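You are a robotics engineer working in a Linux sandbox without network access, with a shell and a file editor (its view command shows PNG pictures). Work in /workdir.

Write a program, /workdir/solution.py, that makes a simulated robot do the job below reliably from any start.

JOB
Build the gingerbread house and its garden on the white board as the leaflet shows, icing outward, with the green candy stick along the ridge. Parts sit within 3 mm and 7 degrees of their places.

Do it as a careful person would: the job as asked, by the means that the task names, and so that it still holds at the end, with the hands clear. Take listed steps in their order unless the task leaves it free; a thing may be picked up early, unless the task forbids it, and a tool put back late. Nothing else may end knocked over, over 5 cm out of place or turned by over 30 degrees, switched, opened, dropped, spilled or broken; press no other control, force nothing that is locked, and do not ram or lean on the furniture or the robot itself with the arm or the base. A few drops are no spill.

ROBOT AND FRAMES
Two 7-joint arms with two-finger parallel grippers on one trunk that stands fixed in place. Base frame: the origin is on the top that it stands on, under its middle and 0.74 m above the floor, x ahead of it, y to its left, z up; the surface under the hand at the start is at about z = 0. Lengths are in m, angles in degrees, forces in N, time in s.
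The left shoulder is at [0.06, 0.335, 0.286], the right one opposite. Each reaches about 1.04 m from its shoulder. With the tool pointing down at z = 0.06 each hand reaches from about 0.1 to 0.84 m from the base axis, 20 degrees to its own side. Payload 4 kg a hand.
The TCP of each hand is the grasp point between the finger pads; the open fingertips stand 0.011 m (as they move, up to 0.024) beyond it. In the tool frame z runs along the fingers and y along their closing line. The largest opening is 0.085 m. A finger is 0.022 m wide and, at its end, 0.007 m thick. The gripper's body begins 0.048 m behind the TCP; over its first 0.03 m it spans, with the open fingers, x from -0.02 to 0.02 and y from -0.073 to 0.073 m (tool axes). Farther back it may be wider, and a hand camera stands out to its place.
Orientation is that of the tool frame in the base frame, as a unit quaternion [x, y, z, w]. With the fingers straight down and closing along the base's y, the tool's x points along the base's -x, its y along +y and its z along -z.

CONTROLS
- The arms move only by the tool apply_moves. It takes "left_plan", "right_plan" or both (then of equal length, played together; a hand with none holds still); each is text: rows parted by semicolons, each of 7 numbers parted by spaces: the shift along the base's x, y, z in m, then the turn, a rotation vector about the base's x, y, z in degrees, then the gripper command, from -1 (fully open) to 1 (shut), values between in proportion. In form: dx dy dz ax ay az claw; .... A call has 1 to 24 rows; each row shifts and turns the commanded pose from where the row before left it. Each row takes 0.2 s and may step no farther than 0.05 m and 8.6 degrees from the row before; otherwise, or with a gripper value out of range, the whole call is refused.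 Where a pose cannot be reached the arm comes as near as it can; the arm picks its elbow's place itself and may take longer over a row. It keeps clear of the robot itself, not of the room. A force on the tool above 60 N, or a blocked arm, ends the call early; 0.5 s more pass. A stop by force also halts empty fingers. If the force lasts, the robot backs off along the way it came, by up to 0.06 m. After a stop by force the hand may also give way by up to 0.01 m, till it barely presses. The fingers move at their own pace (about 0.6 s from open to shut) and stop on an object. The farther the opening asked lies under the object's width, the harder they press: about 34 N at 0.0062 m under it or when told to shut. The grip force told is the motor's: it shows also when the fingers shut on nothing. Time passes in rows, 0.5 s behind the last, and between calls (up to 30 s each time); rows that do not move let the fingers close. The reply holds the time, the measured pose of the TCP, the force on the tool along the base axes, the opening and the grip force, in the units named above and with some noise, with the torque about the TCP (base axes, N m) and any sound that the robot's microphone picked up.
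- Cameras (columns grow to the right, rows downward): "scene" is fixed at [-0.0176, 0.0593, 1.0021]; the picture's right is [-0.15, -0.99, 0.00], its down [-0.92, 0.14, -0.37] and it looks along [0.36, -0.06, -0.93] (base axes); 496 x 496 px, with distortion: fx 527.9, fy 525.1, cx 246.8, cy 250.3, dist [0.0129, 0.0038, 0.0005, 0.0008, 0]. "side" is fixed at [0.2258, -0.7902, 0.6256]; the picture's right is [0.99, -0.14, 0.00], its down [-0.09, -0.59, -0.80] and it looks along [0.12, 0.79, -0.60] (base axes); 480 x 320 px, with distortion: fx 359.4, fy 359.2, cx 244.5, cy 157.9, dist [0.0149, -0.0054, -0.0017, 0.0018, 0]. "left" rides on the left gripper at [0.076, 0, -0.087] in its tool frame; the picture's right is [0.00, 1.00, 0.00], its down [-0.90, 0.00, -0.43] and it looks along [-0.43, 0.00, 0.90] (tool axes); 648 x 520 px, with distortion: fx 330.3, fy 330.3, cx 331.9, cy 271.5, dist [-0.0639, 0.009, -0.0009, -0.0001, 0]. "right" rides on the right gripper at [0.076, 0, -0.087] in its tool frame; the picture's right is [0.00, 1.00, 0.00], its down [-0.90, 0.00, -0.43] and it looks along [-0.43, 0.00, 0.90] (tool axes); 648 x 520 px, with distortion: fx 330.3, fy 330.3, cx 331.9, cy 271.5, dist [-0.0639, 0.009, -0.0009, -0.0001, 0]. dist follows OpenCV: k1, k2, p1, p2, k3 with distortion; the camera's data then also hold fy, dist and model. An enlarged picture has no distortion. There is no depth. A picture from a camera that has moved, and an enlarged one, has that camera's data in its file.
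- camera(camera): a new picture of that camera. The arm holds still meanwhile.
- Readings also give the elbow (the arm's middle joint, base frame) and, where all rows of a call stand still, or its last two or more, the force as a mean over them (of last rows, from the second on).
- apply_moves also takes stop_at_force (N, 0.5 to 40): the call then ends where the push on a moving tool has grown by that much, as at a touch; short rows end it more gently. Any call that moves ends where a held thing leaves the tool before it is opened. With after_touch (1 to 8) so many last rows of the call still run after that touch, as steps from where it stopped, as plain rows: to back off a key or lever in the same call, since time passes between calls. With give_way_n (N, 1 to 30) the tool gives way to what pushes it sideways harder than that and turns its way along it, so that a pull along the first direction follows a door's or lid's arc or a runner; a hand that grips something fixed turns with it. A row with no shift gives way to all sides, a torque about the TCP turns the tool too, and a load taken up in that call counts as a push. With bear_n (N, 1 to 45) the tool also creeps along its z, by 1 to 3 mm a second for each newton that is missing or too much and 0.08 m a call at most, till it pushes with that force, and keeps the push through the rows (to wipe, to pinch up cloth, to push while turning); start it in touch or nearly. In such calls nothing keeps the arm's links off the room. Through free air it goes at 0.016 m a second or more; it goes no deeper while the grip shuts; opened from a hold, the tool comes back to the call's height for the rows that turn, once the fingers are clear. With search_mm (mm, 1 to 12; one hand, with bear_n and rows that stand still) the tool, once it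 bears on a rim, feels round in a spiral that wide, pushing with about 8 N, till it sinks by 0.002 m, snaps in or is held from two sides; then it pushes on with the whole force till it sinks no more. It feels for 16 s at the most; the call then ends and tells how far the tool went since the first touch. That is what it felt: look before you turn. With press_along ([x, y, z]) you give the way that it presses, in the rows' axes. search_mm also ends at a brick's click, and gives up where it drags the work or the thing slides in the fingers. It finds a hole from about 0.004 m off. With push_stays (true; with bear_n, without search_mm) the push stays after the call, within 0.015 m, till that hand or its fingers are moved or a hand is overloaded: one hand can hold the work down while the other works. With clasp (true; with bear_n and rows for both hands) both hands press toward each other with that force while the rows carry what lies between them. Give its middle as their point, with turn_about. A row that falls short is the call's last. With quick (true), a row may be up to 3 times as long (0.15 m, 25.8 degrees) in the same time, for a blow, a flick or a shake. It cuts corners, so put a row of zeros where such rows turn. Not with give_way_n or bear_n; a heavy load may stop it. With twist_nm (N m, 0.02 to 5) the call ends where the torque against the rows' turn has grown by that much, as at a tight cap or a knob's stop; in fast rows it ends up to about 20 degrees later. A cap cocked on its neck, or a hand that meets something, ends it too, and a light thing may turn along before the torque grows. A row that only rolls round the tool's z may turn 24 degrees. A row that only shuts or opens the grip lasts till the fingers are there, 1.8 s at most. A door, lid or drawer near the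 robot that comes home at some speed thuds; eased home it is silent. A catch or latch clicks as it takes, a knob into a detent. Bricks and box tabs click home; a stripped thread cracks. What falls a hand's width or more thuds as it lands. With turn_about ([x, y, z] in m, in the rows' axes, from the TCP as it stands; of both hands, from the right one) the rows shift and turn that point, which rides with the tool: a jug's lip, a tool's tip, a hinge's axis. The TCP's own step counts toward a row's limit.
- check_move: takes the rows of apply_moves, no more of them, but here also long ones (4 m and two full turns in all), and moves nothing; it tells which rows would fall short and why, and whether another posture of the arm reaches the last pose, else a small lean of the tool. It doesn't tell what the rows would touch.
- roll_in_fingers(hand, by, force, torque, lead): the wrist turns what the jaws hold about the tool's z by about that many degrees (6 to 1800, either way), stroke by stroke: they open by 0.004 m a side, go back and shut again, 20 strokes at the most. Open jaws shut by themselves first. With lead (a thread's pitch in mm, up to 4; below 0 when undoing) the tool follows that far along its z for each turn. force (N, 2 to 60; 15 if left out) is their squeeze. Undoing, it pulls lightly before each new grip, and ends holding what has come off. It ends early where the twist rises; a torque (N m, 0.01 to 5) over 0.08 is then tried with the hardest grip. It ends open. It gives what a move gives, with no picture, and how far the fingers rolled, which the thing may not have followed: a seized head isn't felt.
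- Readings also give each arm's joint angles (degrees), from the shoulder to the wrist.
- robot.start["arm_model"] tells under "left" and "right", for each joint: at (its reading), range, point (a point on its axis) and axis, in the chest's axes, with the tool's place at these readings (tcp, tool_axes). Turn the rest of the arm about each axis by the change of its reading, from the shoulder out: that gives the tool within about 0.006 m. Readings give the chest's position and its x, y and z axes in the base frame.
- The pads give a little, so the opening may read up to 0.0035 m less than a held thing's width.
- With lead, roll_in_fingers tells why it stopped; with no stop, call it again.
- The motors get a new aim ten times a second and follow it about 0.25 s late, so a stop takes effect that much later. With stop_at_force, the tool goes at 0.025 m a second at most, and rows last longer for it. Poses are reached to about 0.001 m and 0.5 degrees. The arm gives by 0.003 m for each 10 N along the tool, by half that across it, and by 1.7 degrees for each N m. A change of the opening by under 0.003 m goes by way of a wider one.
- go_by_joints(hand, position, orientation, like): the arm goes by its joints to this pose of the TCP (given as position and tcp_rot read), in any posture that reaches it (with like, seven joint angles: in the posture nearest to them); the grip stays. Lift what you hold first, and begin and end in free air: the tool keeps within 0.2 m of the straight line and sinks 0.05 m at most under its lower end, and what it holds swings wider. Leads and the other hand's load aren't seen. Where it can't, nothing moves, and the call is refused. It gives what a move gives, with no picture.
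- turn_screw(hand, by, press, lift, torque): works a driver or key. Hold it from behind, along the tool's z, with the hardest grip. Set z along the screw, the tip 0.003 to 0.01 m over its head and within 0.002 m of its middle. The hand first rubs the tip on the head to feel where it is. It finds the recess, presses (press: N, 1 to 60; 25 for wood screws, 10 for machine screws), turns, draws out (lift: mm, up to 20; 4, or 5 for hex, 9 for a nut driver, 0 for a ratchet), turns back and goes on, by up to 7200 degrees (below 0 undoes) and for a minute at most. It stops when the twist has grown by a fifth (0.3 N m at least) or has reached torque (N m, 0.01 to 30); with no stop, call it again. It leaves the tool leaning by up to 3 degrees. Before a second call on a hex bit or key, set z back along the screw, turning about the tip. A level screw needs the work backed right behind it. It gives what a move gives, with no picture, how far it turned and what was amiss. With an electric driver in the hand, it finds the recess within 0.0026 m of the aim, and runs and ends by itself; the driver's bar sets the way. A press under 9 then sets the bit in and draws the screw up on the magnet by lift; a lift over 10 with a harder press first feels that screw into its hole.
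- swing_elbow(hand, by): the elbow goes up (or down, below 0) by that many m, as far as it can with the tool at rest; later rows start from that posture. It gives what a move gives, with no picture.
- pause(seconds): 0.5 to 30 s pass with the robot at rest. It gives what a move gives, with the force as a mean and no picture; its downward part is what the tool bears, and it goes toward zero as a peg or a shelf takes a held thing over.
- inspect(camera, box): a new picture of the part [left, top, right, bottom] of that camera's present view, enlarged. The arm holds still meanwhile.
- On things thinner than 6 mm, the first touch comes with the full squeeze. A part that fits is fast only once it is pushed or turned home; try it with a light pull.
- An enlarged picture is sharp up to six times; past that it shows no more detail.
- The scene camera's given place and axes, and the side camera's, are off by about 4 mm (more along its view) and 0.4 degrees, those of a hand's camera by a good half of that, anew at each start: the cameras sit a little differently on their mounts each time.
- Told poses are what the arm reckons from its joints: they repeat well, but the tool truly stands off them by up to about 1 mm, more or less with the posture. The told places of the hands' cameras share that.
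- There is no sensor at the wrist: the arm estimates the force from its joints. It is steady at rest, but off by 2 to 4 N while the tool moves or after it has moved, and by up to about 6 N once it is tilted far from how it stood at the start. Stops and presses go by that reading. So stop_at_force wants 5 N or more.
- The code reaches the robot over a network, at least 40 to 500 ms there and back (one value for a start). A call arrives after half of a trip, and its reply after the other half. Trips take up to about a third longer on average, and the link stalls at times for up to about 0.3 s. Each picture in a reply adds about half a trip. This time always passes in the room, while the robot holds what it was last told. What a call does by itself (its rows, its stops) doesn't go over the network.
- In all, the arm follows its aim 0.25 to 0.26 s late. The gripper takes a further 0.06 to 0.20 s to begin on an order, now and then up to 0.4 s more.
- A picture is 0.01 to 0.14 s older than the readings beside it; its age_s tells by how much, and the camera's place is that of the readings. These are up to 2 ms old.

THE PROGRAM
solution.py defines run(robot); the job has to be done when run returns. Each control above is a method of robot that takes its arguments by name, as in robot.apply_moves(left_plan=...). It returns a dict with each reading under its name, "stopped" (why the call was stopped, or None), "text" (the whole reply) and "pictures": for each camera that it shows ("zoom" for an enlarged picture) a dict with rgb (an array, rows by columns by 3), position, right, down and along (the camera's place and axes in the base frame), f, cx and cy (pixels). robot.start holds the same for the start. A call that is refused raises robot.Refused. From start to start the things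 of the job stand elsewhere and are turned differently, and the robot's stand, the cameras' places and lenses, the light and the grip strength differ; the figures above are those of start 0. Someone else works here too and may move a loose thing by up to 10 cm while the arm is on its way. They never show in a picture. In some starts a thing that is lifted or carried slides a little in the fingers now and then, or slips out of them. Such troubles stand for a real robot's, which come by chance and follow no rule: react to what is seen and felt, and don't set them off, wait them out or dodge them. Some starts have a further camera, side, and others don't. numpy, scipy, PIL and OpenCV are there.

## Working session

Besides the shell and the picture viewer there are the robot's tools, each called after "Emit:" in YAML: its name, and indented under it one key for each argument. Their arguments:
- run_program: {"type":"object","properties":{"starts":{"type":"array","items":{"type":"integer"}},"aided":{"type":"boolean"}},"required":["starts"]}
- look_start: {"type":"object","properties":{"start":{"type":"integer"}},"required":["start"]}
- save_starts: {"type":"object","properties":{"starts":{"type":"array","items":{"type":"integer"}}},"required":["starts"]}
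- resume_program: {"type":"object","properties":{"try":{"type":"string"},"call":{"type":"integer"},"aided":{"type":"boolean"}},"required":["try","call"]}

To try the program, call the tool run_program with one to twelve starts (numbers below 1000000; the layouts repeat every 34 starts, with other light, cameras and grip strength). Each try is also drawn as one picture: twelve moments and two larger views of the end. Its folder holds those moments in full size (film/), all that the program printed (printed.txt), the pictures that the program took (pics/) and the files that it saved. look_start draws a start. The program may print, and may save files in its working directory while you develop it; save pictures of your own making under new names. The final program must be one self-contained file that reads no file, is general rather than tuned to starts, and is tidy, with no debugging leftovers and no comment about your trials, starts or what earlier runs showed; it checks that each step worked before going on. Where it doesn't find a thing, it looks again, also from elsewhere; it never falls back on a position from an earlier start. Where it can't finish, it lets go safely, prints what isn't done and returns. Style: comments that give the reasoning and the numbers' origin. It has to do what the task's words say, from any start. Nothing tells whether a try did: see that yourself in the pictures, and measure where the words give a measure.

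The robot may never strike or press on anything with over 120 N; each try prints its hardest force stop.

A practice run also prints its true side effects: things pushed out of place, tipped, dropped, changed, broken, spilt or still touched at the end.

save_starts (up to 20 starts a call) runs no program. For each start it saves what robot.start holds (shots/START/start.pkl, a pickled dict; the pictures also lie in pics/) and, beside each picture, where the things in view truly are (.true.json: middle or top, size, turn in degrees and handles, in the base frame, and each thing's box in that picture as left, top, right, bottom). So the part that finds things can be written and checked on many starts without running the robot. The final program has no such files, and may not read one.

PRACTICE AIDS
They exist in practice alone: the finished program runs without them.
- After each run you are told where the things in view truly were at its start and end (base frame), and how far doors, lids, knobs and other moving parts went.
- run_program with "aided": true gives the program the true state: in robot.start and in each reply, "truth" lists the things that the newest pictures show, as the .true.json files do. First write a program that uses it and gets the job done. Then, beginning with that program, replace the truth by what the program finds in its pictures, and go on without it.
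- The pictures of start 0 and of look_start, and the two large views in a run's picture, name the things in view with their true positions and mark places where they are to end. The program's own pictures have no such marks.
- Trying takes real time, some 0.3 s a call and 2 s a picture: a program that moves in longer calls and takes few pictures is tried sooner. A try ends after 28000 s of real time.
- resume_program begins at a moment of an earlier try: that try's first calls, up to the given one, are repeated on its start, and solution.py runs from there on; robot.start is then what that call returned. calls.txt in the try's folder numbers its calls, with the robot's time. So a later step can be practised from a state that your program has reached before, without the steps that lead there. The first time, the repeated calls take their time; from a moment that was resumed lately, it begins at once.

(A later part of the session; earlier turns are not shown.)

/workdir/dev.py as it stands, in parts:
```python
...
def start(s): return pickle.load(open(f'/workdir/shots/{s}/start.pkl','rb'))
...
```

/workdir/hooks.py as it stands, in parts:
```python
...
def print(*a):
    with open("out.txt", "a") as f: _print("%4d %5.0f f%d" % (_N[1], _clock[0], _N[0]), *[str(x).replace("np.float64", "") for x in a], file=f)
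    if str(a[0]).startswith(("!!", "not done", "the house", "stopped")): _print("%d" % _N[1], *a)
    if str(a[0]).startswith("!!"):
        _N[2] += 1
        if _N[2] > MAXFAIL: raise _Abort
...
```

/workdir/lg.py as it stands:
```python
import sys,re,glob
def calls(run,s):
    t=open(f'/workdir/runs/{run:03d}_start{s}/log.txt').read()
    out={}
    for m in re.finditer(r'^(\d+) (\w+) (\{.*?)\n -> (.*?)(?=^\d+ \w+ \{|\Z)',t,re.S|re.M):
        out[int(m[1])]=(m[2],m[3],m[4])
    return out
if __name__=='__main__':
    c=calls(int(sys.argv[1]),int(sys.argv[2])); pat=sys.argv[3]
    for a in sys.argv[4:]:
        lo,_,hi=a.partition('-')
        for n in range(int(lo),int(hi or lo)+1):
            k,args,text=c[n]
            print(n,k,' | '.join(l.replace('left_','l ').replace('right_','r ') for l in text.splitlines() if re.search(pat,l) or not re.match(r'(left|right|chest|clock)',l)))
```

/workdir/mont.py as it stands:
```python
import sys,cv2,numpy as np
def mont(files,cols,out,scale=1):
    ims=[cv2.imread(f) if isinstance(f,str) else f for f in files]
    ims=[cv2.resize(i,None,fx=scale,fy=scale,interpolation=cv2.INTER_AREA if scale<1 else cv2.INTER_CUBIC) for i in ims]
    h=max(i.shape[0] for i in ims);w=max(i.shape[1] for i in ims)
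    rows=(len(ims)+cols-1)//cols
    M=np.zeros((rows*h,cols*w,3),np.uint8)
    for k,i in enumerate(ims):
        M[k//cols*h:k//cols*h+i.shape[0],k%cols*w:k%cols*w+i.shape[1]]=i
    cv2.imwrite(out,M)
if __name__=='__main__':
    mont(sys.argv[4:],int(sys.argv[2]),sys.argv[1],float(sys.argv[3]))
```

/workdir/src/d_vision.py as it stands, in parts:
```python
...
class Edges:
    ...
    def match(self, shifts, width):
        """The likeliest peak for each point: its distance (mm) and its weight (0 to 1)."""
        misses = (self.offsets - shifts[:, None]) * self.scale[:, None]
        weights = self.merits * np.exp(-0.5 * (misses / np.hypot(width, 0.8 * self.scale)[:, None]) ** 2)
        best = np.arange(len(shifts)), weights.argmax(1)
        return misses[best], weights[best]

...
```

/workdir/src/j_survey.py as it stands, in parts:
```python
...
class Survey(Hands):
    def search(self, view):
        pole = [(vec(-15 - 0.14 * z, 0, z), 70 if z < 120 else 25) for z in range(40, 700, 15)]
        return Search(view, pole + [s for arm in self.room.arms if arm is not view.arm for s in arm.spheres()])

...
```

```bash
cd /workdir; for s in 100 104 107; do echo == $s; grep -v "fingers \[" runs/023_start$s/out.txt | cut -c1-150 | awk 'NR<=40 || /!!|grip|plan|over/' | head -90; done
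```

```text
== 100
   7    17 f0 found board 3.0 [395. 136.] -12
   7    17 f0 found large rack 2.77 [265. 384.] -92
   7    17 f0 found small rack 2.87 [ 217. -162.] -89
   7    17 f0 found leaflet 1.41 [557. 104.] -89
   8    17 f2 large rack [(0.73), (0.74)]
   9    17 f4 small rack [(0.91), (0.52)]
  16    38 f5 calibrated right [-0.61  1.73  0.13  0.18  0.06 -0.06] [0.94 1.  ]
  26    60 f6 calibrated left [-0.92  0.73 -1.97 -0.17  0.32  0.39] [0.99 0.93]
  31    70 f7 lollipop [127.  90.  13.] 0.3 [-0.99 -0.1   0.12] [ 0.2 -0.1 -0.2  0.8 -2.  -0.4] [  1. 253.]
  31    70 f7 plan left wall 1.2 [('leave', 'left', 'left wall')] 6.6 [-0.26  0.   -0.97] [24.  0. 40.]
  35    77 f8   refit large rack 0.97 407 [ 0.8 -2.1 -0.7 -0.1 -0.2  0.2]
  35    77 f9   refit wall 0.65 275 [ 0.   0.   0.  -0.3  0.  -0. ]
  37    82 f9  at [-0.2 -0.3  0.   0.2  0.3 -0.1]
  38    83 f9  grip 6.6 6.4 24.2
  43    94 f10   refit board 1.0 1024 [ 1.   0.8  0.2 -0.1  0.3  0.2]
  43    94 f11   refit wall 0.83 151 [ 0.1  0.2 -0.4 -0.1 -0.   0.1]
  43    94 f11  held 0.83 0.4 0.1 False
  46    98 f11   line [-0.6  0.2 -0.7 -0.3 -0.1  0.2]
  47    99 f11  in 12.0 [ -0.5   0.2 -12.   -0.2  -0.2   0.2]
  48   101 f11 !! left wall: it didn't go in
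  52   105 f13   refit wall 0.43 621 [-7.1  0.3  2.2 -0.1 -0.2  0. ]
  52   105 f14   refit wall 0.43 618 [ 0.   0.1 -0.1 -0.   0.1  0. ]
  52   105 f15   refit wall 0.41 624 [ 0.1 -0.1  0.1  0.  -0.   0.1]
  56   108 f17   refit wall 0.36 615 [ 8.5  0.1 -1.2  0.  -0.1  0.1]
  56   108 f18   refit wall 0.41 619 [ 2.6 -0.   9.6 -0.   0.1  0.1]
  56   108 f19   refit wall 0.4 616 [ 0.  -0.1  0.  -0.  -0.  -0. ]
  60   111 f21   refit wall 0.46 556 [ 8.4  0.1 -1.2 -0.  -0.3  0.1]
  60   111 f22   refit wall 0.47 558 [ 0.  0. -0. -0.  0.  0.]
  60   111 f23   refit wall 0.44 550 [-0.1 -0.2  0.1  0.  -0.   0.2]
  60   111 f23 !! left wall: it can't be made out in the fingers
  64   114 f25   refit wall 0.46 555 [ 8.4  0.1 -1.2 -0.  -0.3  0. ]
  64   114 f26   refit wall 0.46 555 [ 0.   0.1 -0.  -0.  -0.   0. ]
  64   114 f27   refit wall 0.44 557 [-0.  -0.2  0.1  0.  -0.   0.2]
  68   117 f29   refit wall 0.46 715 [ 8.4  0.2 -2.  -0.  -0.3 -0. ]
  68   117 f30   refit wall 0.46 717 [-0.   0.1 -0.1 -0.  -0.  -0. ]
  68   117 f31   refit wall 0.45 709 [-0.  -0.2  0.1  0.   0.   0.1]
  72   121 f33   refit wall 0.44 716 [ 8.3  0.2 -2.  -0.1 -0.3 -0. ]
  72   121 f34   refit wall 0.46 715 [ 2.4  0.4  9.1 -0.1 -0.  -0.3]
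  72   121 f35   refit wall 0.45 736 [-0.1  0.2 -0.2 -0.1 -0.1 -0.1]
  72   121 f35 !! left wall: it can't be made out in the fingers
  84   132 f47 !! left wall: it can't be made out in the fingers
  96   142 f59 !! left wall: it can't be made out in the fingers
 108   152 f71 !! left wall: it can't be made out in the fingers
 120   164 f83 !! left wall: it can't be made out in the fingers
 132   173 f95 !! left wall: it can't be made out in the fingers
== 104
   8    24 f0 found board 0.87 [ 534. -252.] -98
   8    24 f0 found large rack 3.06 [300. 359.] 66
   8    24 f0 found small rack 3.25 [ 310. -215.] -90
   8    24 f0 found leaflet 0.53 [187. -53.] 82
   9    24 f2 large rack [(0.67), (0.82)]
  10    24 f4 small rack [(0.93), (0.48)]
  17    44 f5 calibrated right [ 1.08  1.2  -0.01 -0.33  0.04 -0.03] [0.05 0.9 ]
  27    71 f6 calibrated left [ 1.19  3.17 -0.62 -0.21 -0.16  0.02] [0.09 1.  ]
  32    81 f6 plan left wall 2.1 [('leave', 'right', 'left wall')] 6.6 [-0.5   0.   -0.87] [21.  0. 41.]
  38   103 f7   refit large rack 0.99 426 [-0.5 -1.4  0.2  0.2  0.2 -0.2]
  38   103 f8   refit wall 0.96 271 [ 0.  -0.1  0.  -0.2  0.   0.4]
  40   108 f8  at [-0.6  0.6 -0.3 -0.2 -0.  -0.2]
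  41   110 f8  grip 6.6 6.7 4.4
  46   123 f9   refit board 0.01 910 [-0.1 -2.5 -0.  -0.   0.  -0.1]
  46   123 f9 !! left wall: the board isn't where it was
  53   138 f9 over board 0.06 0.05 [10. 16.]
  53   138 f9 over large rack 0.76 0.75 [5. 0.]
  53   138 f9 over small rack 0.89 0.9 [11.  0.]
  53   138 f9 over leaflet 0.05 0.05 [117.  32.]
  57   151 f10   refit board 0.07 1440 [-1.6 15.1  0.3  0.  -0.  -0.5]
  60   155 f11   refit small rack 1.0 1108 [-0.3 -9.9 -6.6 -0.2  0.1  0. ]
  60   155 f11 plan left wall 0.6 [('leave', 'right', 'left wall')] 6.7 [-0.5  -0.   -0.86] [22.  0. 42.]
  63   162 f12   refit board 0.01 912 [-1.  -5.6 -0.1 -0.   0.  -0.7]
  63   162 f12 !! left wall: the board isn't where it was
  69   176 f12 over board 0.05 0.17 [34. 16.]
  69   176 f12 over large rack 0.77 0.76 [5. 0.]
  69   176 f12 over small rack 0.89 0.9 [12.  0.]
  69   176 f12 over leaflet 0.08 0.04 [18.  2.]
  73   188 f13   refit board 0.07 1473 [ 3.4  4.7 -0.   0.  -0.   0.5]
  76   193 f14   refit small rack 1.0 897 [-0.6 -9.2 -6.5 -0.1  0.1  0. ]
  76   193 f14 plan left wall 0.6 [('leave', 'right', 'left wall')] 6.7 [-0.5  -0.   -0.86] [22.  0. 42.]
  81   206 f15   refit board 0.02 906 [-0.1 -4.2 -0.1 -0.   0.  -0.2]
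  81   206 f15 !! left wall: the board isn't where it was
  87   220 f15 over board 0.14 0.05 [139.  37.]
  87   220 f15 over large rack 0.76 0.74 [5. 0.]
  87   220 f15 over small rack 0.88 0.91 [11.  0.]
  87   220 f15 over leaflet 0.06 0.04 [105.  24.]
  89   231 f15 !! left wall: it slipped out of the fingers
  93   238 f15 over board 0.14 0.18 [48. 90.]
  93   238 f15 over large rack 0.75 0.75 [5. 0.]
  93   238 f15 over small rack 0.89 0.89 [0. 0.]
  93   238 f15 over leaflet 0.04 0.03 [39.  8.]
  98   250 f17 !! left wall: it can't be found
== 107
   7    19 f0 found board 3.0 [ 359. -102.] -81
   7    19 f0 found large rack 2.53 [287. 165.] -84
   7    19 f0 found small rack 2.78 [ 363. -380.] -90
   7    19 f0 found leaflet 1.42 [526. -25.] -97
   8    19 f2 large rack [(0.7), (0.69)]
   9    19 f4 small rack [(0.89), (0.45)]
  16    39 f5 calibrated right [ 1.7  -0.04  1.16  0.01 -0.41  0.15] [1. 1.]
  26    65 f6 calibrated left [ 1.43  1.81  1.69  0.11  0.09 -0.29] [1.   0.99]
  30    77 f6 plan left wall 0.6 [('leave', 'right', 'left wall')] 6.6 [ 0.  0. -1.] [ 0.  0. 40.]
  35    91 f7   refit large rack 0.98 486 [ 1.9 -0.4 -1.2  0.   0.1 -0.2]
  35    91 f8   refit wall 0.72 280 [ 0.1  0.  -0.  -0.2  0.  -0.1]
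  37    97 f8  at [-0.7 -0.1  0.1 -0.1 -0.3  0.1]
  38    99 f8  grip 6.6 6.7 3.5
  42   107 f9   refit board 0.99 1193 [ 1.3  0.3 -1.4  0.2 -0.  -0.3]
  42   107 f10   refit wall 1.0 184 [-1.  -0.   0.5 -0.  -0.6  0.2]
  42   107 f10  held 1.0 0.7 0.7 False
  45   112 f10   line [-0.3  0.  -0.2  0.1  0.2  0.1]
  46   114 f10  in 0.6 [-0.1  0.2 -0.6 -0.2 -0.  -0. ]
  47   114 f11   refit wall 1.0 185 [-0.8  0.   0.1  0.  -0.3  0.2]
  47   114 f11  held 1.0 0.6 0.3 False
  50   118 f12   refit board 1.0 1405 [-0.1  0.5  0.2 -0.  -0.   0. ]
  50   118 f13   refit wall 1.0 278 [-0.2 -0.5  0.   0.  -0.  -0.3]
  50   118 f13  verify 1 [-0.2 -0.5  0.   0.  -0.  -0.3]
  50   118 f13  verify 1 [-0.2 -0.5  0.   0.  -0.  -0.3]
  50   118 f13 plan right wall 1.1 [('leave', 'right', 'right wall')] 6.6 [-0.26  0.   -0.97] [24.  0. 40.]
  54   126 f14   refit large rack 1.0 622 [ 1.   0.5 -0.6 -0.  -0.1 -0.1]
  54   126 f15   refit wall 0.85 269 [-0.  -0.2  0.  -0.1  0.   0.2]
  56   131 f15  at [ 0.5 -0.2 -0.4 -0.3  0.1 -0. ]
  57   132 f15  grip 6.6 6.7 3.8
  62   142 f16   refit board 0.99 933 [-1.2  0.3  0.2 -0.2  0.   0.1]
  62   142 f17   refit wall 1.0 191 [-0.5 -0.1 -0.2  0.   0.1  0.2]
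  62   142 f17  held 1.0 0.6 0.2 False
  65   148 f17   line [-0.1 -0.3 -0.  -0.1 -0.   0. ]
  66   150 f17  in 0.1 [-0.4 -0.3 -0.1 -0.1 -0.   0. ]
  67   150 f18   refit wall 1.0 193 [-0.4 -0.1 -0.4 -0.   0.1  0.1]
  67   150 f18  held 1.0 0.7 0.2 False
  70   154 f19   refit board 1.0 1040 [-0.1  0.2 -0.1 -0.  -0.1 -0. ]
  70   154 f20   refit wall 1.0 278 [-0.1 -0.1  0.  -0.   0.1 -0.1]
  70   154 f20  verify 1 [-0.1 -0.1  0.  -0.   0.1 -0.1]
  70   154 f20  verify 1 [-0.1 -0.1  0.  -0.   0.1 -0.1]
  70   154 f20 plan window gable 0.4 [('leave', 'right', 'window gable')] 6.6 [ 0.  0. -1.] [ 0.  0. 76.]
  77   168 f22  grip 6.6 6.7 4.5
  90   194 f27 plan door gable 0.2 [('leave', 'right', 'door gable')] 6.6 [ 0.  0. -1.] [ 0.  0. 76.]
  97   206 f29  grip 6.6 6.7 5.1
 109   226 f34 plan door 3.6 [('leave', 'left', 'a slot of the large rack'), ('take', 'left', 'a slot of the large rack'), ('leave', 'left', 'door')] 
 121   260 f36  grip 6.6 6.7 5.3
 132   284 f39 !! door: it didn't go in
 136   288 f43 plan door 2.9 [('leave', 'left', 'a slot of the large rack'), ('take', 'left', 'a slot of the large rack'), ('leave', 'left', 'door')] 
 145   306 f46 !! door: it didn't go in
 149   310 f50 plan door 2.9 [('leave', 'left', 'a slot of the large rack'), ('take', 'left', 'a slot of the large rack'), ('leave', 'left', 'door')] 
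 158   327 f53 !! door: it didn't go in
 162   331 f57 plan door 2.9 [('leave', 'left', 'a slot of the large rack'), ('take', 'left', 'a slot of the large rack'), ('leave', 'left', 'door')] 
 183   379 f70 plan door 1.4 [('leave', 'left', 'door')] 32 [ 0.    0.34 -0.94] [ 0. -6. 20.]
 192   409 f72 !! door: it isn't where it was
 198   423 f72 over board 0.97 0.97 [8. 1.]
 198   423 f72 over large rack 0.81 0.82 [11.  1.]
 198   423 f72 over small rack 0.7 0.69 [7. 1.]
 198   423 f72 over leaflet 1.0 1.0 [4. 0.]
 203   438 f74 !! door: it can't be found
```

```bash
cd /workdir; for d in runs/018_* runs/019_* runs/020_* runs/021_* runs/022_*; do echo == $d; ls $d | tr '\n' ' '; echo; cat $d/printed.txt | cut -c1-200 | head -60; done; ls *.py
```

```text
== runs/018_start3
calls.txt film film.png printed.txt solution.py 
17.6 [(6,)] 6.7/2 6.7/3 6.7/6 6.7/1
17.6 [(5,)] 5.3/36 5.9/0 5.9/0 5.9/0
11 [(5,)] 5.9/0 5.3/3 5.3/4 5.3/4
== runs/019_start3
calls.txt film film.png printed.txt solution.py 
17.6 [(6,)] 6.7/1.6
17.6 [(6,)] 6.7/3.4
17.6 [(6,)] 6.7/5.8
11 [(6,)] 6.7/1.9
11 [(6,)] 6.7/3.6
11 [(6,)] 6.7/5.5
17.6 [(5.6,)] 6.7/6.2
17.6 [(5.6,)] 6.7/7.0
17.6 [(6,), (3,)] 6.7/1.3>5.3/34.3
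== runs/020_start3
calls.txt film film.png printed.txt solution.py 
5.6 None 6.7/5.3
5.6 None 6.7/6.0
5.6 None 6.7/7.3
5.6 None 6.7/5.2
5.6 None 6.7/6.4
5.4 None 6.7/7.4
5.4 None 6.7/7.3
5.4 None 6.7/7.5
6 3 6.7/2.2 6.7/3.6 6.7/4.7 5.3/37.6
next plate
6 2 6.7/3.7 6.7/5.2 5.3/37.4
next plate
6 4 6.7/3.6 6.7/4.3 6.7/4.4 6.7/4.4 6.7/4.2 6.4/15.0
6 4 6.7/2.5 6.7/4.6 6.4/15.8
6 4 6.7/2.1 6.7/3.7 6.7/4.7 6.4/15.5
6 4 6.7/2.8 6.7/4.4 6.7/4.3 6.7/4.2 6.7/4.0 5.3/42.6
next plate
== runs/021_start0
calls.txt film film.png fits log.txt out.txt pics printed.txt solution.py 
== runs/021_start10
calls.txt film film.png fits log.txt out.txt pics printed.txt solution.py 
== runs/021_start3
calls.txt film film.png fits log.txt out.txt pics printed.txt solution.py 
== runs/021_start4
calls.txt film film.png fits log.txt out.txt pics printed.txt solution.py 
== runs/022_start10
calls.txt film film.png printed.txt solution.py 
5.8 6.8/4.4 6.8/5.8 6.8/6.2 6.8/5.4 6.8/5.0 6.8/5.4 6.8/5.7 6.8/5.3 6.8/5.4
5.65 6.8/4.9 6.8/5.7 6.8/5.2 6.8/5.6 6.8/5.8 6.8/4.8 6.8/5.1 6.8/5.3 6.8/5.5
push 6.8/5.5 0.0:2.3 -0.3:4.7 -1.2:4.8 -2.3:6.1 6.8/5.1
5.55 6.8/5.7 6.8/4.5 6.8/4.2 6.8/5.2 6.8/5.4 6.8/5.6 6.8/5.1 6.8/5.6 6.8/5.8
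push 6.8/5.7 0.0:2.7 -0.1:4.4 -0.6:7.3 -2.0:6.2 6.8/5.3
5.55 6.8/5.6 6.8/6.0 6.8/5.6 6.8/5.3 6.8/6.0 6.8/5.2 6.8/5.2 6.8/5.7 6.8/5.0
push 6.8/5.7 0.0:2.1 -0.3:4.5 -1.4:5.3 -2.6:5.0 6.8/5.6
dev.py
hooks.py
lg.py
m2.py
m3.py
m4.py
meas.py
mock.py
mont.py
rb.py
solution.py
strips.py
t1.py
t10.py
t11.py
t12.py
t13.py
t14.py
t15.py
t16.py
t17.py
t2.py
t3.py
t4.py
t5.py
t6.py
t7.py
t8.py
t9.py
```

```bash
cd /workdir; for d in runs/021_*; do echo == $d; cat $d/out.txt | cut -c1-250 | tail -32; done; grep -n "AFTER\|def after" -A30 runs/021_start3/solution.py | tail -70
```

```text
== runs/021_start0
  99   172 f0   refit roof [np.float64(0.99)] 270 [-0.1  0.1  0.  -0.  -0.  -0.2]
 101   176 f0  at [-0.3  0.   0.4 -0.3 -0.   0.2]
 104   180 f0 EXP D 22.1/0.1 6.5/28.7
 106   183 f0 EXP -- roof the fingers closed to 6.5 mm
 110   190 f0   refit small rack [np.float64(1.0)] 574 [-1.5  0.8 -1.   0.   0.1 -0.1]
 110   190 f0   refit door [np.float64(0.79)] 121 [ 0.  -0.2 -0.   0.2  0.  -0.4]
 112   195 f0  at [ 0.3 -0.1  0.3  0.2 -0.1  0. ]
 114   197 f0 EXP E 6.0/29.7
 116   200 f0 EXP -- door the fingers closed to 6.0 mm
 119   201 f0   refit small rack [np.float64(1.0)] 568 [ 0.3 -0.1 -0.5  0.   0.1  0. ]
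 119   201 f0   refit fence [np.float64(1.0)] 144 [-0.   0.1 -0.  -0.2 -0.  -0. ]
 121   206 f0  at [ 0.2 -0.4 -0.1 -0.2 -0.1  0. ]
 123   209 f0 EXP F 6.7/8.0
 126   212 f0 EXP G 6.7/1.3 5.6/25.9
 128   214 f0 EXP -- fence the fingers closed to 5.6 mm
 131   216 f0   refit small rack [np.float64(0.99)] 845 [-0.5  0.1  0.2  0.1  0.  -0. ]
 131   216 f0   refit fence [np.float64(1.0)] 147 [-0.   0.1 -0.  -0.2  0.  -0. ]
 133   220 f0  at [-1.2  0.3 -0.1 -0.2  0.  -0. ]
 135   222 f0 EXP A 6.7/5.6
 137   224 f0 EXP B 6.7/6.2
 139   226 f0 EXP C 5.6/29.0
 141   229 f0 EXP -- fence the fingers closed to 5.6 mm
 144   230 f0   refit small rack [np.float64(1.0)] 846 [ 0.2 -0.2  0.4  0.   0.  -0. ]
 144   230 f0   refit tabbed tree [np.float64(1.0)] 161 [-0.1  0.1  0.   0.1  0.  -0.1]
 146   235 f0  at [-0.  -0.  -0.1 -0.1 -0.2 -0.1]
 149   238 f0 EXP D 7.9/0.1 6.0/29.4
 151   241 f0 EXP -- tabbed tree the fingers closed to 6.0 mm
 154   242 f0   refit small rack [np.float64(1.0)] 772 [-0.1 -0.2  0.2 -0.  -0.   0. ]
 154   242 f0   refit pointed tree [np.float64(1.0)] 138 [-0.  -0.4  0.  -0.2 -0.  -0.7]
 156   247 f0  at [-0.2  0.2  0.1  0.1  0.2  0.2]
 158   249 f0 EXP E 6.0/29.2
 160   252 f0 EXP -- pointed tree the fingers closed to 6.0 mm
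== runs/021_start10
  92   182 f0  at [ 0.2  0.6 -1.  -0.1  0.  -0.2]
  95   185 f0 EXP G 6.8/2.9 5.2/27.8
  97   188 f0 EXP -- roof the fingers closed to 5.2 mm
 101   197 f0   refit small rack [np.float64(1.0)] 558 [-0.7  0.7 -1.6  0.1 -0.  -0. ]
 101   197 f0   refit door [np.float64(0.7)] 124 [ 0.  -0.1 -0.   0.3  0.  -0.4]
 103   202 f0  at [-0.4  0.1 -0.3  0.1  0.1 -0.1]
 105   205 f0 EXP A 6.8/4.9
 107   207 f0 EXP B 6.8/9.6
 109   210 f0 EXP C 5.7/29.2
 111   213 f0 EXP -- door the fingers closed to 5.7 mm
 114   214 f0   refit small rack [np.float64(1.0)] 597 [ 0.2 -0.2  0.4  0.1  0.1  0. ]
 114   214 f0   refit fence [np.float64(1.0)] 145 [-0.1  0.1 -0.  -0.1 -0.  -0.1]
 116   220 f0  at [ 0.3 -0.6 -0.5  0.  -0.1 -0.4]
 119   224 f0 EXP D 8.8/0.0 6.8/9.5
 121   226 f0 EXP E 5.7/30.9
 123   230 f0 EXP -- fence the fingers closed to 5.7 mm
 126   231 f0   refit small rack [np.float64(1.0)] 598 [-0.4  0.1 -0.3  0.1 -0.  -0.1]
 126   231 f0   refit fence [np.float64(1.0)] 144 [-0.   0.1 -0.  -0.1 -0.   0. ]
 128   236 f0  at [-0.2 -0.8 -0.3 -0.1  0.3  0.1]
 130   240 f0 EXP F 5.2/29.5
 132   243 f0 EXP -- fence the fingers closed to 5.2 mm
 135   244 f0   refit small rack [np.float64(1.0)] 837 [-0.  -0.2  0.6  0.  -0.   0. ]
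 135   244 f0   refit tabbed tree [np.float64(1.0)] 157 [-0.1  0.   0.  -0.1  0.  -0. ]
 137   249 f0  at [ 0.1  0.   0.2  0.2 -0.2 -0. ]
 140   253 f0 EXP G 6.8/0.9 6.0/27.3
 142   256 f0 EXP -- tabbed tree the fingers closed to 6.0 mm
 145   258 f0   refit small rack [np.float64(1.0)] 795 [-0.1 -0.2  0.1 -0.   0.   0. ]
 145   258 f0   refit pointed tree [np.float64(0.98)] 124 [ 0.  0. -0.  0.  0.  0.]
 147   263 f0  at [-0.8  0.1  0.2  0.1  0.2 -0.4]
 149   266 f0 EXP A 6.8/9.7
 151   268 f0 EXP B 6.0/29.6
 153   271 f0 EXP -- pointed tree the fingers closed to 6.0 mm
== runs/021_start3
 105   160 f0  at [ 0.2 -0.6 -0.3 -0.5  0.1  0. ]
 107   162 f0 EXP A 5.6/35.8
 109   165 f0 EXP -- roof the fingers closed to 5.6 mm
 113   173 f0   refit small rack [np.float64(1.0)] 572 [ 1.3  0.3 -0.1  0.  -0.   0.2]
 113   173 f0   refit door [np.float64(0.7)] 121 [ 0.  -0.2 -0.   0.3  0.  -0.4]
 115   177 f0  at [-0.7 -0.1 -0.5  0.1 -0.1  0. ]
 117   179 f0 EXP B 6.7/7.0
 119   181 f0 EXP C 6.4/11.7
 122   185 f0 EXP D 8.4/0.0 5.3/36.8
 124   188 f0 EXP -- door the fingers closed to 5.3 mm
 127   189 f0   refit small rack [np.float64(1.0)] 570 [ 0.  -0.1  0.   0.  -0.   0. ]
 127   189 f0   refit fence [np.float64(1.0)] 145 [-0.1  0.1 -0.  -0.2 -0.  -0. ]
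 129   193 f0  at [-0.2  0.7 -0.3 -0.4 -0.1  0. ]
 131   196 f0 EXP E 5.6/38.2
 133   198 f0 EXP -- fence the fingers closed to 5.6 mm
 136   200 f0   refit small rack [np.float64(0.99)] 591 [ 0.1  0.7 -0.3  0.1 -0.1 -0.1]
 136   200 f0   refit fence [np.float64(1.0)] 142 [-0.   0.1 -0.  -0.2  0.  -0. ]
 138   204 f0  at [-0.2  0.4 -0.7 -0.3 -0.1  0.1]
 140   208 f0 EXP F 5.3/38.5
 142   211 f0 EXP -- fence the fingers closed to 5.3 mm
 145   213 f0   refit small rack [np.float64(1.0)] 848 [ 0.3 -0.6  0.3 -0.   0.   0.1]
 145   213 f0   refit tabbed tree [np.float64(1.0)] 161 [-0.1  0.  -0.  -0.   0.  -0. ]
 147   218 f0  at [-0.8 -0.1 -0.7  0.  -0.5 -0.1]
 150   221 f0 EXP G 6.7/0.0 4.8/33.6
 152   224 f0 EXP -- tabbed tree the fingers closed to 4.8 mm
 155   226 f0   refit small rack [np.float64(1.0)] 769 [-0.  -0.1  0.1  0.   0.1 -0. ]
 155   226 f0   refit pointed tree [np.float64(0.95)] 130 [ 0.   0.  -0.   0.5  0.   0.1]
 157   230 f0  at [-0.6 -0.7  0.3 -0.1  0.4  0.1]
 159   232 f0 EXP A 6.7/7.6
 161   234 f0 EXP B 6.7/6.4
 163   236 f0 EXP C 5.3/37.2
 165   239 f0 EXP -- pointed tree the fingers closed to 5.3 mm
== runs/021_start4
 186   310 f0 EXP F 6.7/5.2
 189   313 f0 EXP G 6.7/0.7 6.5/22.3
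 191   316 f0 EXP A 6.5/23.6
 193   318 f0 EXP B 6.5/23.5
 195   320 f0 EXP C 6.5/6.4
 198   324 f0 EXP D 8.1/0.0 6.5/24.7
 200   327 f0 EXP E 6.5/5.8
 202   330 f0 EXP F 6.5/5.5
 205   334 f0 EXP G 6.7/0.6 6.5/24.1
 207   337 f0 EXP -- fence the fingers closed to 6.5 mm
 210   339 f0   refit small rack [np.float64(0.99)] 675 [ 0.4 -0.2 -0.1  0.1 -0.1  0. ]
 210   339 f0   refit fence [np.float64(1.0)] 168 [ 0.  -0.  -0.   0.1  0.  -0.1]
 212   344 f0  at [ 0.2  0.6  0.  -0.   0.  -0. ]
 214   347 f0 EXP A 5.9/23.1
 216   350 f0 EXP -- fence the fingers closed to 5.9 mm
 220   359 f0   refit small rack [np.float64(1.0)] 815 [-0.4 -0.3  0.8 -0.4  0.1 -0.1]
 220   359 f0   refit tabbed tree [np.float64(0.98)] 173 [-0.1  0.1  0.   0.2 -0.   0. ]
 222   364 f0  at [-0.2 -0.2  0.2  0.1 -0.2  0.2]
 224   367 f0 EXP B 6.7/4.8
 226   369 f0 EXP C 6.7/8.1
 229   374 f0 EXP D 8.1/0.1 6.5/25.0
 231   376 f0 EXP E 6.5/5.6
 233   379 f0 EXP F 6.5/4.8
 236   382 f0 EXP G 6.5/0.3 5.9/23.7
 238   386 f0 EXP -- tabbed tree the fingers closed to 5.9 mm
 241   387 f0   refit small rack [np.float64(1.0)] 844 [-0.   0.3  0.1 -0.2  0.1 -0. ]
 241   387 f0   refit pointed tree [np.float64(0.85)] 163 [ 0.1  0.1 -0.   0.2  0.  -0.3]
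 243   392 f0  at [ 0.5 -0.3 -0.1 -0.1 -0.  -0.2]
 245   394 f0 EXP A 6.5/22.5
 247   397 f0 EXP B 6.5/3.7
 249   399 f0 EXP C 5.9/24.9
 251   402 f0 EXP -- pointed tree the fingers closed to 5.9 mm
```

```bash
cd /workdir; for s in 100 101 102 103 104 105 106 107; do echo == $s; python - <<E
from lg import calls
import re
c=calls(23,$s)
for n,(k,a,t) in c.items():
    if k=='apply_moves':
        m=re.match(r"\{'(\w+)_plan': '([^';]*)'",a)
        if m:
            h=m[1]; claw=float(m[2].split()[-1]); w=(1-claw)*42.5
            if w<7:
                prev=[c[j] for j in range(n-1,n) if c[j][0]=='apply_moves']
                print(n,h,round(w,2),re.search(h+r'_gripper_width: (\S+)',t)[1],re.search(h+r'_grasp_force: (\S+)',t)[1], 'prev',[re.search(h+r'_gripper_width: (\S+)',p[2])[1] for p in prev], 'dt',[round(float(re.search(r'clock: (\S+)',t)[1])-float(re.search(r'clock: (\S+)',p[2])[1]),2) for p in prev])
E
done
```

```text
== 100
38 left 5.6 0.0064 24.2 prev ['0.0176'] dt [1.0]
== 101
41 right 5.6 0.0068 3.1 prev ['0.0175'] dt [1.1]
60 right 5.6 0.0068 3.0 prev ['0.0068'] dt [0.8]
74 right 5.6 0.0068 4.1 prev ['0.0175'] dt [1.1]
93 right 5.6 0.0068 4.2 prev ['0.0175'] dt [1.1]
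122 right 5.6 0.0068 5.0 prev ['0.0175'] dt [1.2]
== 102
40 right 5.6 0.0067 4.1 prev ['0.0178'] dt [1.0]
59 right 5.6 0.0067 5.7 prev ['0.0178'] dt [1.1]
82 left 5.6 0.0052 36.8 prev ['0.0181'] dt [1.0]
== 103
40 left 5.6 0.0055 31.5 prev ['0.0179'] dt [1.0]
== 104
41 right 5.6 0.0067 4.4 prev ['0.0176'] dt [1.3]
52 right 5.6 0.0067 4.6 prev ['0.0067'] dt [1.1]
== 105
41 right 5.6 0.0068 5.1 prev ['0.0172'] dt [1.1]
64 left 5.6 0.0057 28.3 prev ['0.0179'] dt [1.3]
85 left 5.6 0.006 28.5 prev ['0.0179'] dt [1.5]
== 106
39 right 5.6 0.0058 30.9 prev ['0.018'] dt [1.5]
== 107
38 right 5.6 0.0067 3.5 prev ['0.0175'] dt [1.3]
44 right 5.6 0.0067 3.5 prev ['0.0067'] dt [1.1]
57 right 5.6 0.0067 3.8 prev ['0.0175'] dt [1.2]
61 right 5.6 0.0067 3.8 prev ['0.0067'] dt [1.1]
77 right 5.6 0.0067 4.5 prev ['0.0175'] dt [1.3]
97 right 5.6 0.0067 5.1 prev ['0.0175'] dt [1.3]
121 left 5.6 0.0067 5.3 prev ['0.0184'] dt [1.3]
154 left 5.6 0.0067 6.0 prev ['0.0067'] dt [1.1]
```

```bash
cd /workdir; ls runs/023_start104/pics | head -20; python mont.py /tmp/m.png 3 1 runs/023_start104/pics/*scene.png 2>&1 | tail -1; ls runs/023_start104/film
```

```text
000_left.json
000_left.png
000_right.json
000_right.png
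000_scene.json
000_scene.png
000_side.json
000_side.png
012_scene.json
012_scene.png
013_zoom.json
013_zoom.png
015_zoom.json
015_zoom.png
020_right.json
020_right.png
024_right.json
024_right.png
033_left.json
033_left.png
00_0s.png
01_19s.png
02_31s.png
03_51s.png
04_71s.png
05_87s.png
06_118s.png
07_138s.png
08_170s.png
09_199s.png
10_237s.png
11_260s.png
```

View /tmp/m.png

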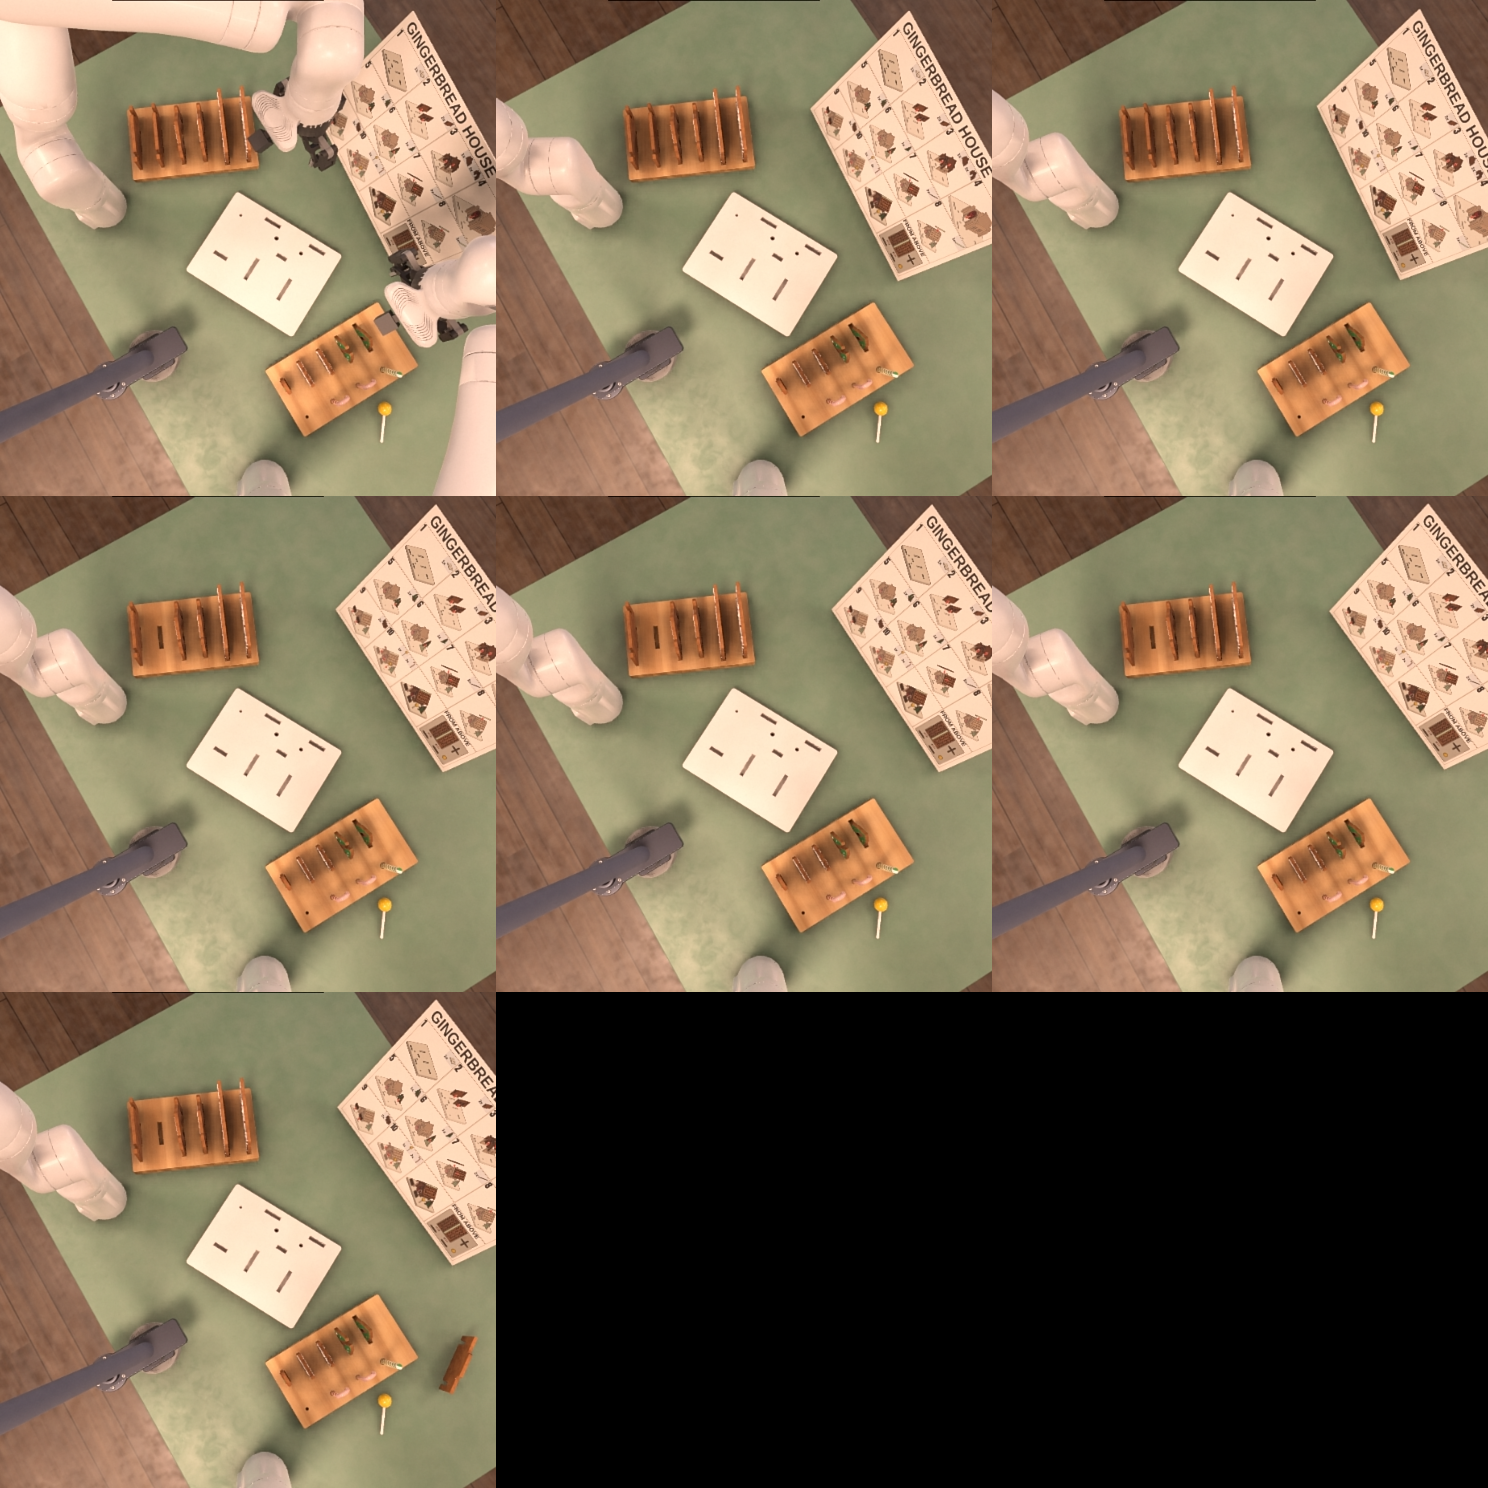

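Emit:
save_starts:
  starts: [100,101,102,103,104,105,106,107,200,201,202,203,204,205,206,207,208,209,210,211]

```text
shots/100: start.pkl, pics/000_scene.true.json, pics/000_right.true.json, pics/000_left.true.json, pics/000_side.true.json
shots/101: start.pkl, pics/000_scene.true.json, pics/000_right.true.json, pics/000_left.true.json, pics/000_side.true.json
shots/102: start.pkl, pics/000_scene.true.json, pics/000_right.true.json, pics/000_left.true.json, pics/000_side.true.json
shots/103: start.pkl, pics/000_scene.true.json, pics/000_right.true.json, pics/000_left.true.json, pics/000_side.true.json
shots/104: start.pkl, pics/000_scene.true.json, pics/000_right.true.json, pics/000_left.true.json, pics/000_side.true.json
shots/105: start.pkl, pics/000_scene.true.json, pics/000_right.true.json, pics/000_left.true.json, pics/000_side.true.json
shots/106: start.pkl, pics/000_scene.true.json, pics/000_right.true.json, pics/000_left.true.json, pics/000_side.true.json
shots/107: start.pkl, pics/000_scene.true.json, pics/000_right.true.json, pics/000_left.true.json, pics/000_side.true.json
shots/200: start.pkl, pics/000_scene.true.json, pics/000_right.true.json, pics/000_left.true.json, pics/000_side.true.json
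shots/201: start.pkl, pics/000_scene.true.json, pics/000_right.true.json, pics/000_left.true.json, pics/000_side.true.json
shots/202: start.pkl, pics/000_scene.true.json, pics/000_right.true.json, pics/000_left.true.json, pics/000_side.true.json
shots/203: start.pkl, pics/000_scene.true.json, pics/000_right.true.json, pics/000_left.true.json, pics/000_side.true.json
shots/204: start.pkl, pics/000_scene.true.json, pics/000_right.true.json, pics/000_left.true.json, pics/000_side.true.json
shots/205: start.pkl, pics/000_scene.true.json, pics/000_right.true.json, pics/000_left.true.json, pics/000_side.true.json
shots/206: start.pkl, pics/000_scene.true.json, pics/000_right.true.json, pics/000_left.true.json, pics/000_side.true.json
shots/207: start.pkl, pics/000_scene.true.json, pics/000_right.true.json, pics/000_left.true.json, pics/000_side.true.json
shots/208: start.pkl, pics/000_scene.true.json, pics/000_right.true.json, pics/000_left.true.json, pics/000_side.true.json
shots/209: start.pkl, pics/000_scene.true.json, pics/000_right.true.json, pics/000_left.true.json, pics/000_side.true.json
shots/210: start.pkl, pics/000_scene.true.json, pics/000_right.true.json, pics/000_left.true.json, pics/000_side.true.json
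shots/211: start.pkl, pics/000_scene.true.json, pics/000_right.true.json, pics/000_left.true.json, pics/000_side.true.json
```

```bash
cd /workdir; ls shots | wc -l; cat t5.py | head -60
```

```text
56
from dev import *
exec(open('t4.py').read().split('ims=[]')[0])
ims=[];cl=[]
for s in map(int,sys.argv[1:]):
    S=start(s); v=View(S['pictures']['scene']); se=Search(v,spheres(S))
    im=np.zeros((496,496,3),np.uint8)
    im[se.maps['table']==0]=(90,40,40)
    for n,c in (('table',(0,120,0)),('white',(255,255,255)),('brown',(0,160,255)),('ginger',(0,0,200)),('yellow',(0,255,255))): im[se.maps[n]>0]=c
    ims.append(v.rgb[:,:,::-1].astype(np.uint8).copy()); cl.append(im)
mont(ims+cl,len(ims),'v/m1.png',0.6)
```

Emit:
save_starts:
  starts: [212,213,214,215,216,217,218,219,220,221,222,223,224,225,226,227,228,229,230,231]

```text
shots/212: start.pkl, pics/000_scene.true.json, pics/000_right.true.json, pics/000_left.true.json, pics/000_side.true.json
shots/213: start.pkl, pics/000_scene.true.json, pics/000_right.true.json, pics/000_left.true.json, pics/000_side.true.json
shots/214: start.pkl, pics/000_scene.true.json, pics/000_right.true.json, pics/000_left.true.json, pics/000_side.true.json
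shots/215: start.pkl, pics/000_scene.true.json, pics/000_right.true.json, pics/000_left.true.json, pics/000_side.true.json
shots/216: start.pkl, pics/000_scene.true.json, pics/000_right.true.json, pics/000_left.true.json, pics/000_side.true.json
shots/217: start.pkl, pics/000_scene.true.json, pics/000_right.true.json, pics/000_left.true.json, pics/000_side.true.json
shots/218: start.pkl, pics/000_scene.true.json, pics/000_right.true.json, pics/000_left.true.json, pics/000_side.true.json
shots/219: start.pkl, pics/000_scene.true.json, pics/000_right.true.json, pics/000_left.true.json, pics/000_side.true.json
shots/220: start.pkl, pics/000_scene.true.json, pics/000_right.true.json, pics/000_left.true.json, pics/000_side.true.json
shots/221: start.pkl, pics/000_scene.true.json, pics/000_right.true.json, pics/000_left.true.json, pics/000_side.true.json
shots/222: start.pkl, pics/000_scene.true.json, pics/000_right.true.json, pics/000_left.true.json, pics/000_side.true.json
shots/223: start.pkl, pics/000_scene.true.json, pics/000_right.true.json, pics/000_left.true.json, pics/000_side.true.json
shots/224: start.pkl, pics/000_scene.true.json, pics/000_right.true.json, pics/000_left.true.json, pics/000_side.true.json
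shots/225: start.pkl, pics/000_scene.true.json, pics/000_right.true.json, pics/000_left.true.json, pics/000_side.true.json
shots/226: start.pkl, pics/000_scene.true.json, pics/000_right.true.json, pics/000_left.true.json, pics/000_side.true.json
shots/227: start.pkl, pics/000_scene.true.json, pics/000_right.true.json, pics/000_left.true.json, pics/000_side.true.json
shots/228: start.pkl, pics/000_scene.true.json, pics/000_right.true.json, pics/000_left.true.json, pics/000_side.true.json
shots/229: start.pkl, pics/000_scene.true.json, pics/000_right.true.json, pics/000_left.true.json, pics/000_side.true.json
shots/230: start.pkl, pics/000_scene.true.json, pics/000_right.true.json, pics/000_left.true.json, pics/000_side.true.json
shots/231: start.pkl, pics/000_scene.true.json, pics/000_right.true.json, pics/000_left.true.json, pics/000_side.true.json
```

Emit:
save_starts:
  starts: [232,233,234,235,236,237,238,239,240,241,242,243,244,245,246,247,248,249,250,251]

```text
shots/232: start.pkl, pics/000_scene.true.json, pics/000_right.true.json, pics/000_left.true.json, pics/000_side.true.json
shots/233: start.pkl, pics/000_scene.true.json, pics/000_right.true.json, pics/000_left.true.json, pics/000_side.true.json
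shots/234: start.pkl, pics/000_scene.true.json, pics/000_right.true.json, pics/000_left.true.json, pics/000_side.true.json
shots/235: start.pkl, pics/000_scene.true.json, pics/000_right.true.json, pics/000_left.true.json, pics/000_side.true.json
shots/236: start.pkl, pics/000_scene.true.json, pics/000_right.true.json, pics/000_left.true.json, pics/000_side.true.json
shots/237: start.pkl, pics/000_scene.true.json, pics/000_right.true.json, pics/000_left.true.json, pics/000_side.true.json
shots/238: start.pkl, pics/000_scene.true.json, pics/000_right.true.json, pics/000_left.true.json, pics/000_side.true.json
shots/239: start.pkl, pics/000_scene.true.json, pics/000_right.true.json, pics/000_left.true.json, pics/000_side.true.json
shots/240: start.pkl, pics/000_scene.true.json, pics/000_right.true.json, pics/000_left.true.json, pics/000_side.true.json
shots/241: start.pkl, pics/000_scene.true.json, pics/000_right.true.json, pics/000_left.true.json, pics/000_side.true.json
shots/242: start.pkl, pics/000_scene.true.json, pics/000_right.true.json, pics/000_left.true.json, pics/000_side.true.json
shots/243: start.pkl, pics/000_scene.true.json, pics/000_right.true.json, pics/000_left.true.json, pics/000_side.true.json
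shots/244: start.pkl, pics/000_scene.true.json, pics/000_right.true.json, pics/000_left.true.json, pics/000_side.true.json
shots/245: start.pkl, pics/000_scene.true.json, pics/000_right.true.json, pics/000_left.true.json, pics/000_side.true.json
shots/246: start.pkl, pics/000_scene.true.json, pics/000_right.true.json, pics/000_left.true.json, pics/000_side.true.json
shots/247: start.pkl, pics/000_scene.true.json, pics/000_right.true.json, pics/000_left.true.json, pics/000_side.true.json
shots/248: start.pkl, pics/000_scene.true.json, pics/000_right.true.json, pics/000_left.true.json, pics/000_side.true.json
shots/249: start.pkl, pics/000_scene.true.json, pics/000_right.true.json, pics/000_left.true.json, pics/000_side.true.json
shots/250: start.pkl, pics/000_scene.true.json, pics/000_right.true.json, pics/000_left.true.json, pics/000_side.true.json
shots/251: start.pkl, pics/000_scene.true.json, pics/000_right.true.json, pics/000_left.true.json, pics/000_side.true.json
```

```bash
cd /workdir; ls shots | tr '\n' ' '; cat t4.py; python - <<'E'
from dev import *
import os
S=[s for s in sorted(int(d) for d in os.listdir('shots') if d.isdigit())]
mont([start(s)['pictures']['scene']['rgb'][:,:,::-1].copy() for s in S],12,'/tmp/m.png',0.3)
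E
```

```text
0 1 10 100 101 102 103 104 105 106 107 11 12 13 14 15 16 17 18 19 2 20 200 201 202 203 204 205 206 207 208 209 21 210 211 212 213 214 215 216 217 218 219 22 220 221 222 223 224 225 226 227 228 229 23 230 231 232 233 234 235 236 237 238 239 24 240 241 242 243 244 245 246 247 248 249 25 250 251 26 27 28 29 3 30 31 32 33 34 35 4 5 6 7 8 9 from dev import *
def spheres(S):
    chest=pose(np.array(S['chest axes']).T,1000*np.array(S['chest position'])); out=[]
    for h in HANDS:
        T,P,A=Chain(S['arm_model'][h],chest).forward(S[h+'_joint angles'])
        pts=[P[0,1]*(1,1,0),P[0,1],P[0,3],P[0,5],apply(T[0],vec(0,0,-40))]
        for a,b in zip(pts,pts[1:]): out+=[(c,62) for c in np.linspace(a,b,14)]
    return out+[(vec(-15-.14*z,0,z),r) for z,r in [(30,60),(100,70)]+[(z,25) for z in range(120,700,15)]]
ims=[];LF={}
def facing(P):
    a=np.radians(P[:,2]); n=np.c_[.866*np.sin(a),-.866*np.cos(a),.5+0*a]; return (unit(v.T[:3,3]-P*(1,1,0))*n).sum(1)>0.45
for s in map(int,sys.argv[1:]) if len(sys.argv)>1 else range(34):
    S=start(s); R=truth(truth_list(s)); v=View(S['pictures']['scene']); t=time.time()
    se=Search(v,spheres(S)); line=f'{s}'
    im=v.rgb[:,:,::-1].astype(np.uint8).copy()
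    for kind in ('board','large rack','small rack','leaflet'):
        th=Thing(kind,np.eye(4)); parts=[Thing(k,T,th) for k,T in RACK_PLACES.get(kind,[])]
        res=[]
        for sc,pl in se.best(probes_for(th,parts),30 if kind=='leaflet' else 20,4,facing if kind=='leaflet' else None):
            T0=flat(*pl,REST_HEIGHT[kind]); ic=inv(v.T)
            f=Fit([v],lambda x,k:[(p.shape,ic@T0@flat(*x)@(p.local if p is not th else np.eye(4))) for p in [th]+parts],1+len(parts),[20,20,5],[8,4,2,1])
            res.append((sc+2*f.support()[0],sc,f.support()[0],T0@flat(*f.x),f))
        res.sort(key=lambda r:-r[0]); T=res[0][3]
        for p in res[0][4].edges[0].pixels: cv2.circle(im,p.round().astype(int),1,(0,0,255),-1)
        m=render(v,[(p.shape,ic@T@(p.local if p is not th else np.eye(4))) for p in [th]+parts])[1]>=0
        for mm in se.maps.values(): mm[m]=-0.3
        line+=f' | {res[0][1]:.2f} {res[0][2]:.2f} (+{res[0][0]-res[1][0]:.2f})'
        if kind in R: line+=' e%.0f/%.1f'%apart(T,R[kind])
        else: LF[s]=T
    print(line,'%.1fs'%(time.time()-t),[int(a) for _,a in se.blobs('yellow')][:3]); ims.append(im)
if len(sys.argv)==1: pickle.dump(LF,open('leaflets.pkl','wb'))
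mont(ims,7 if len(ims)>12 else 3,'v/m1.png',0.45 if len(ims)>12 else 1)
```

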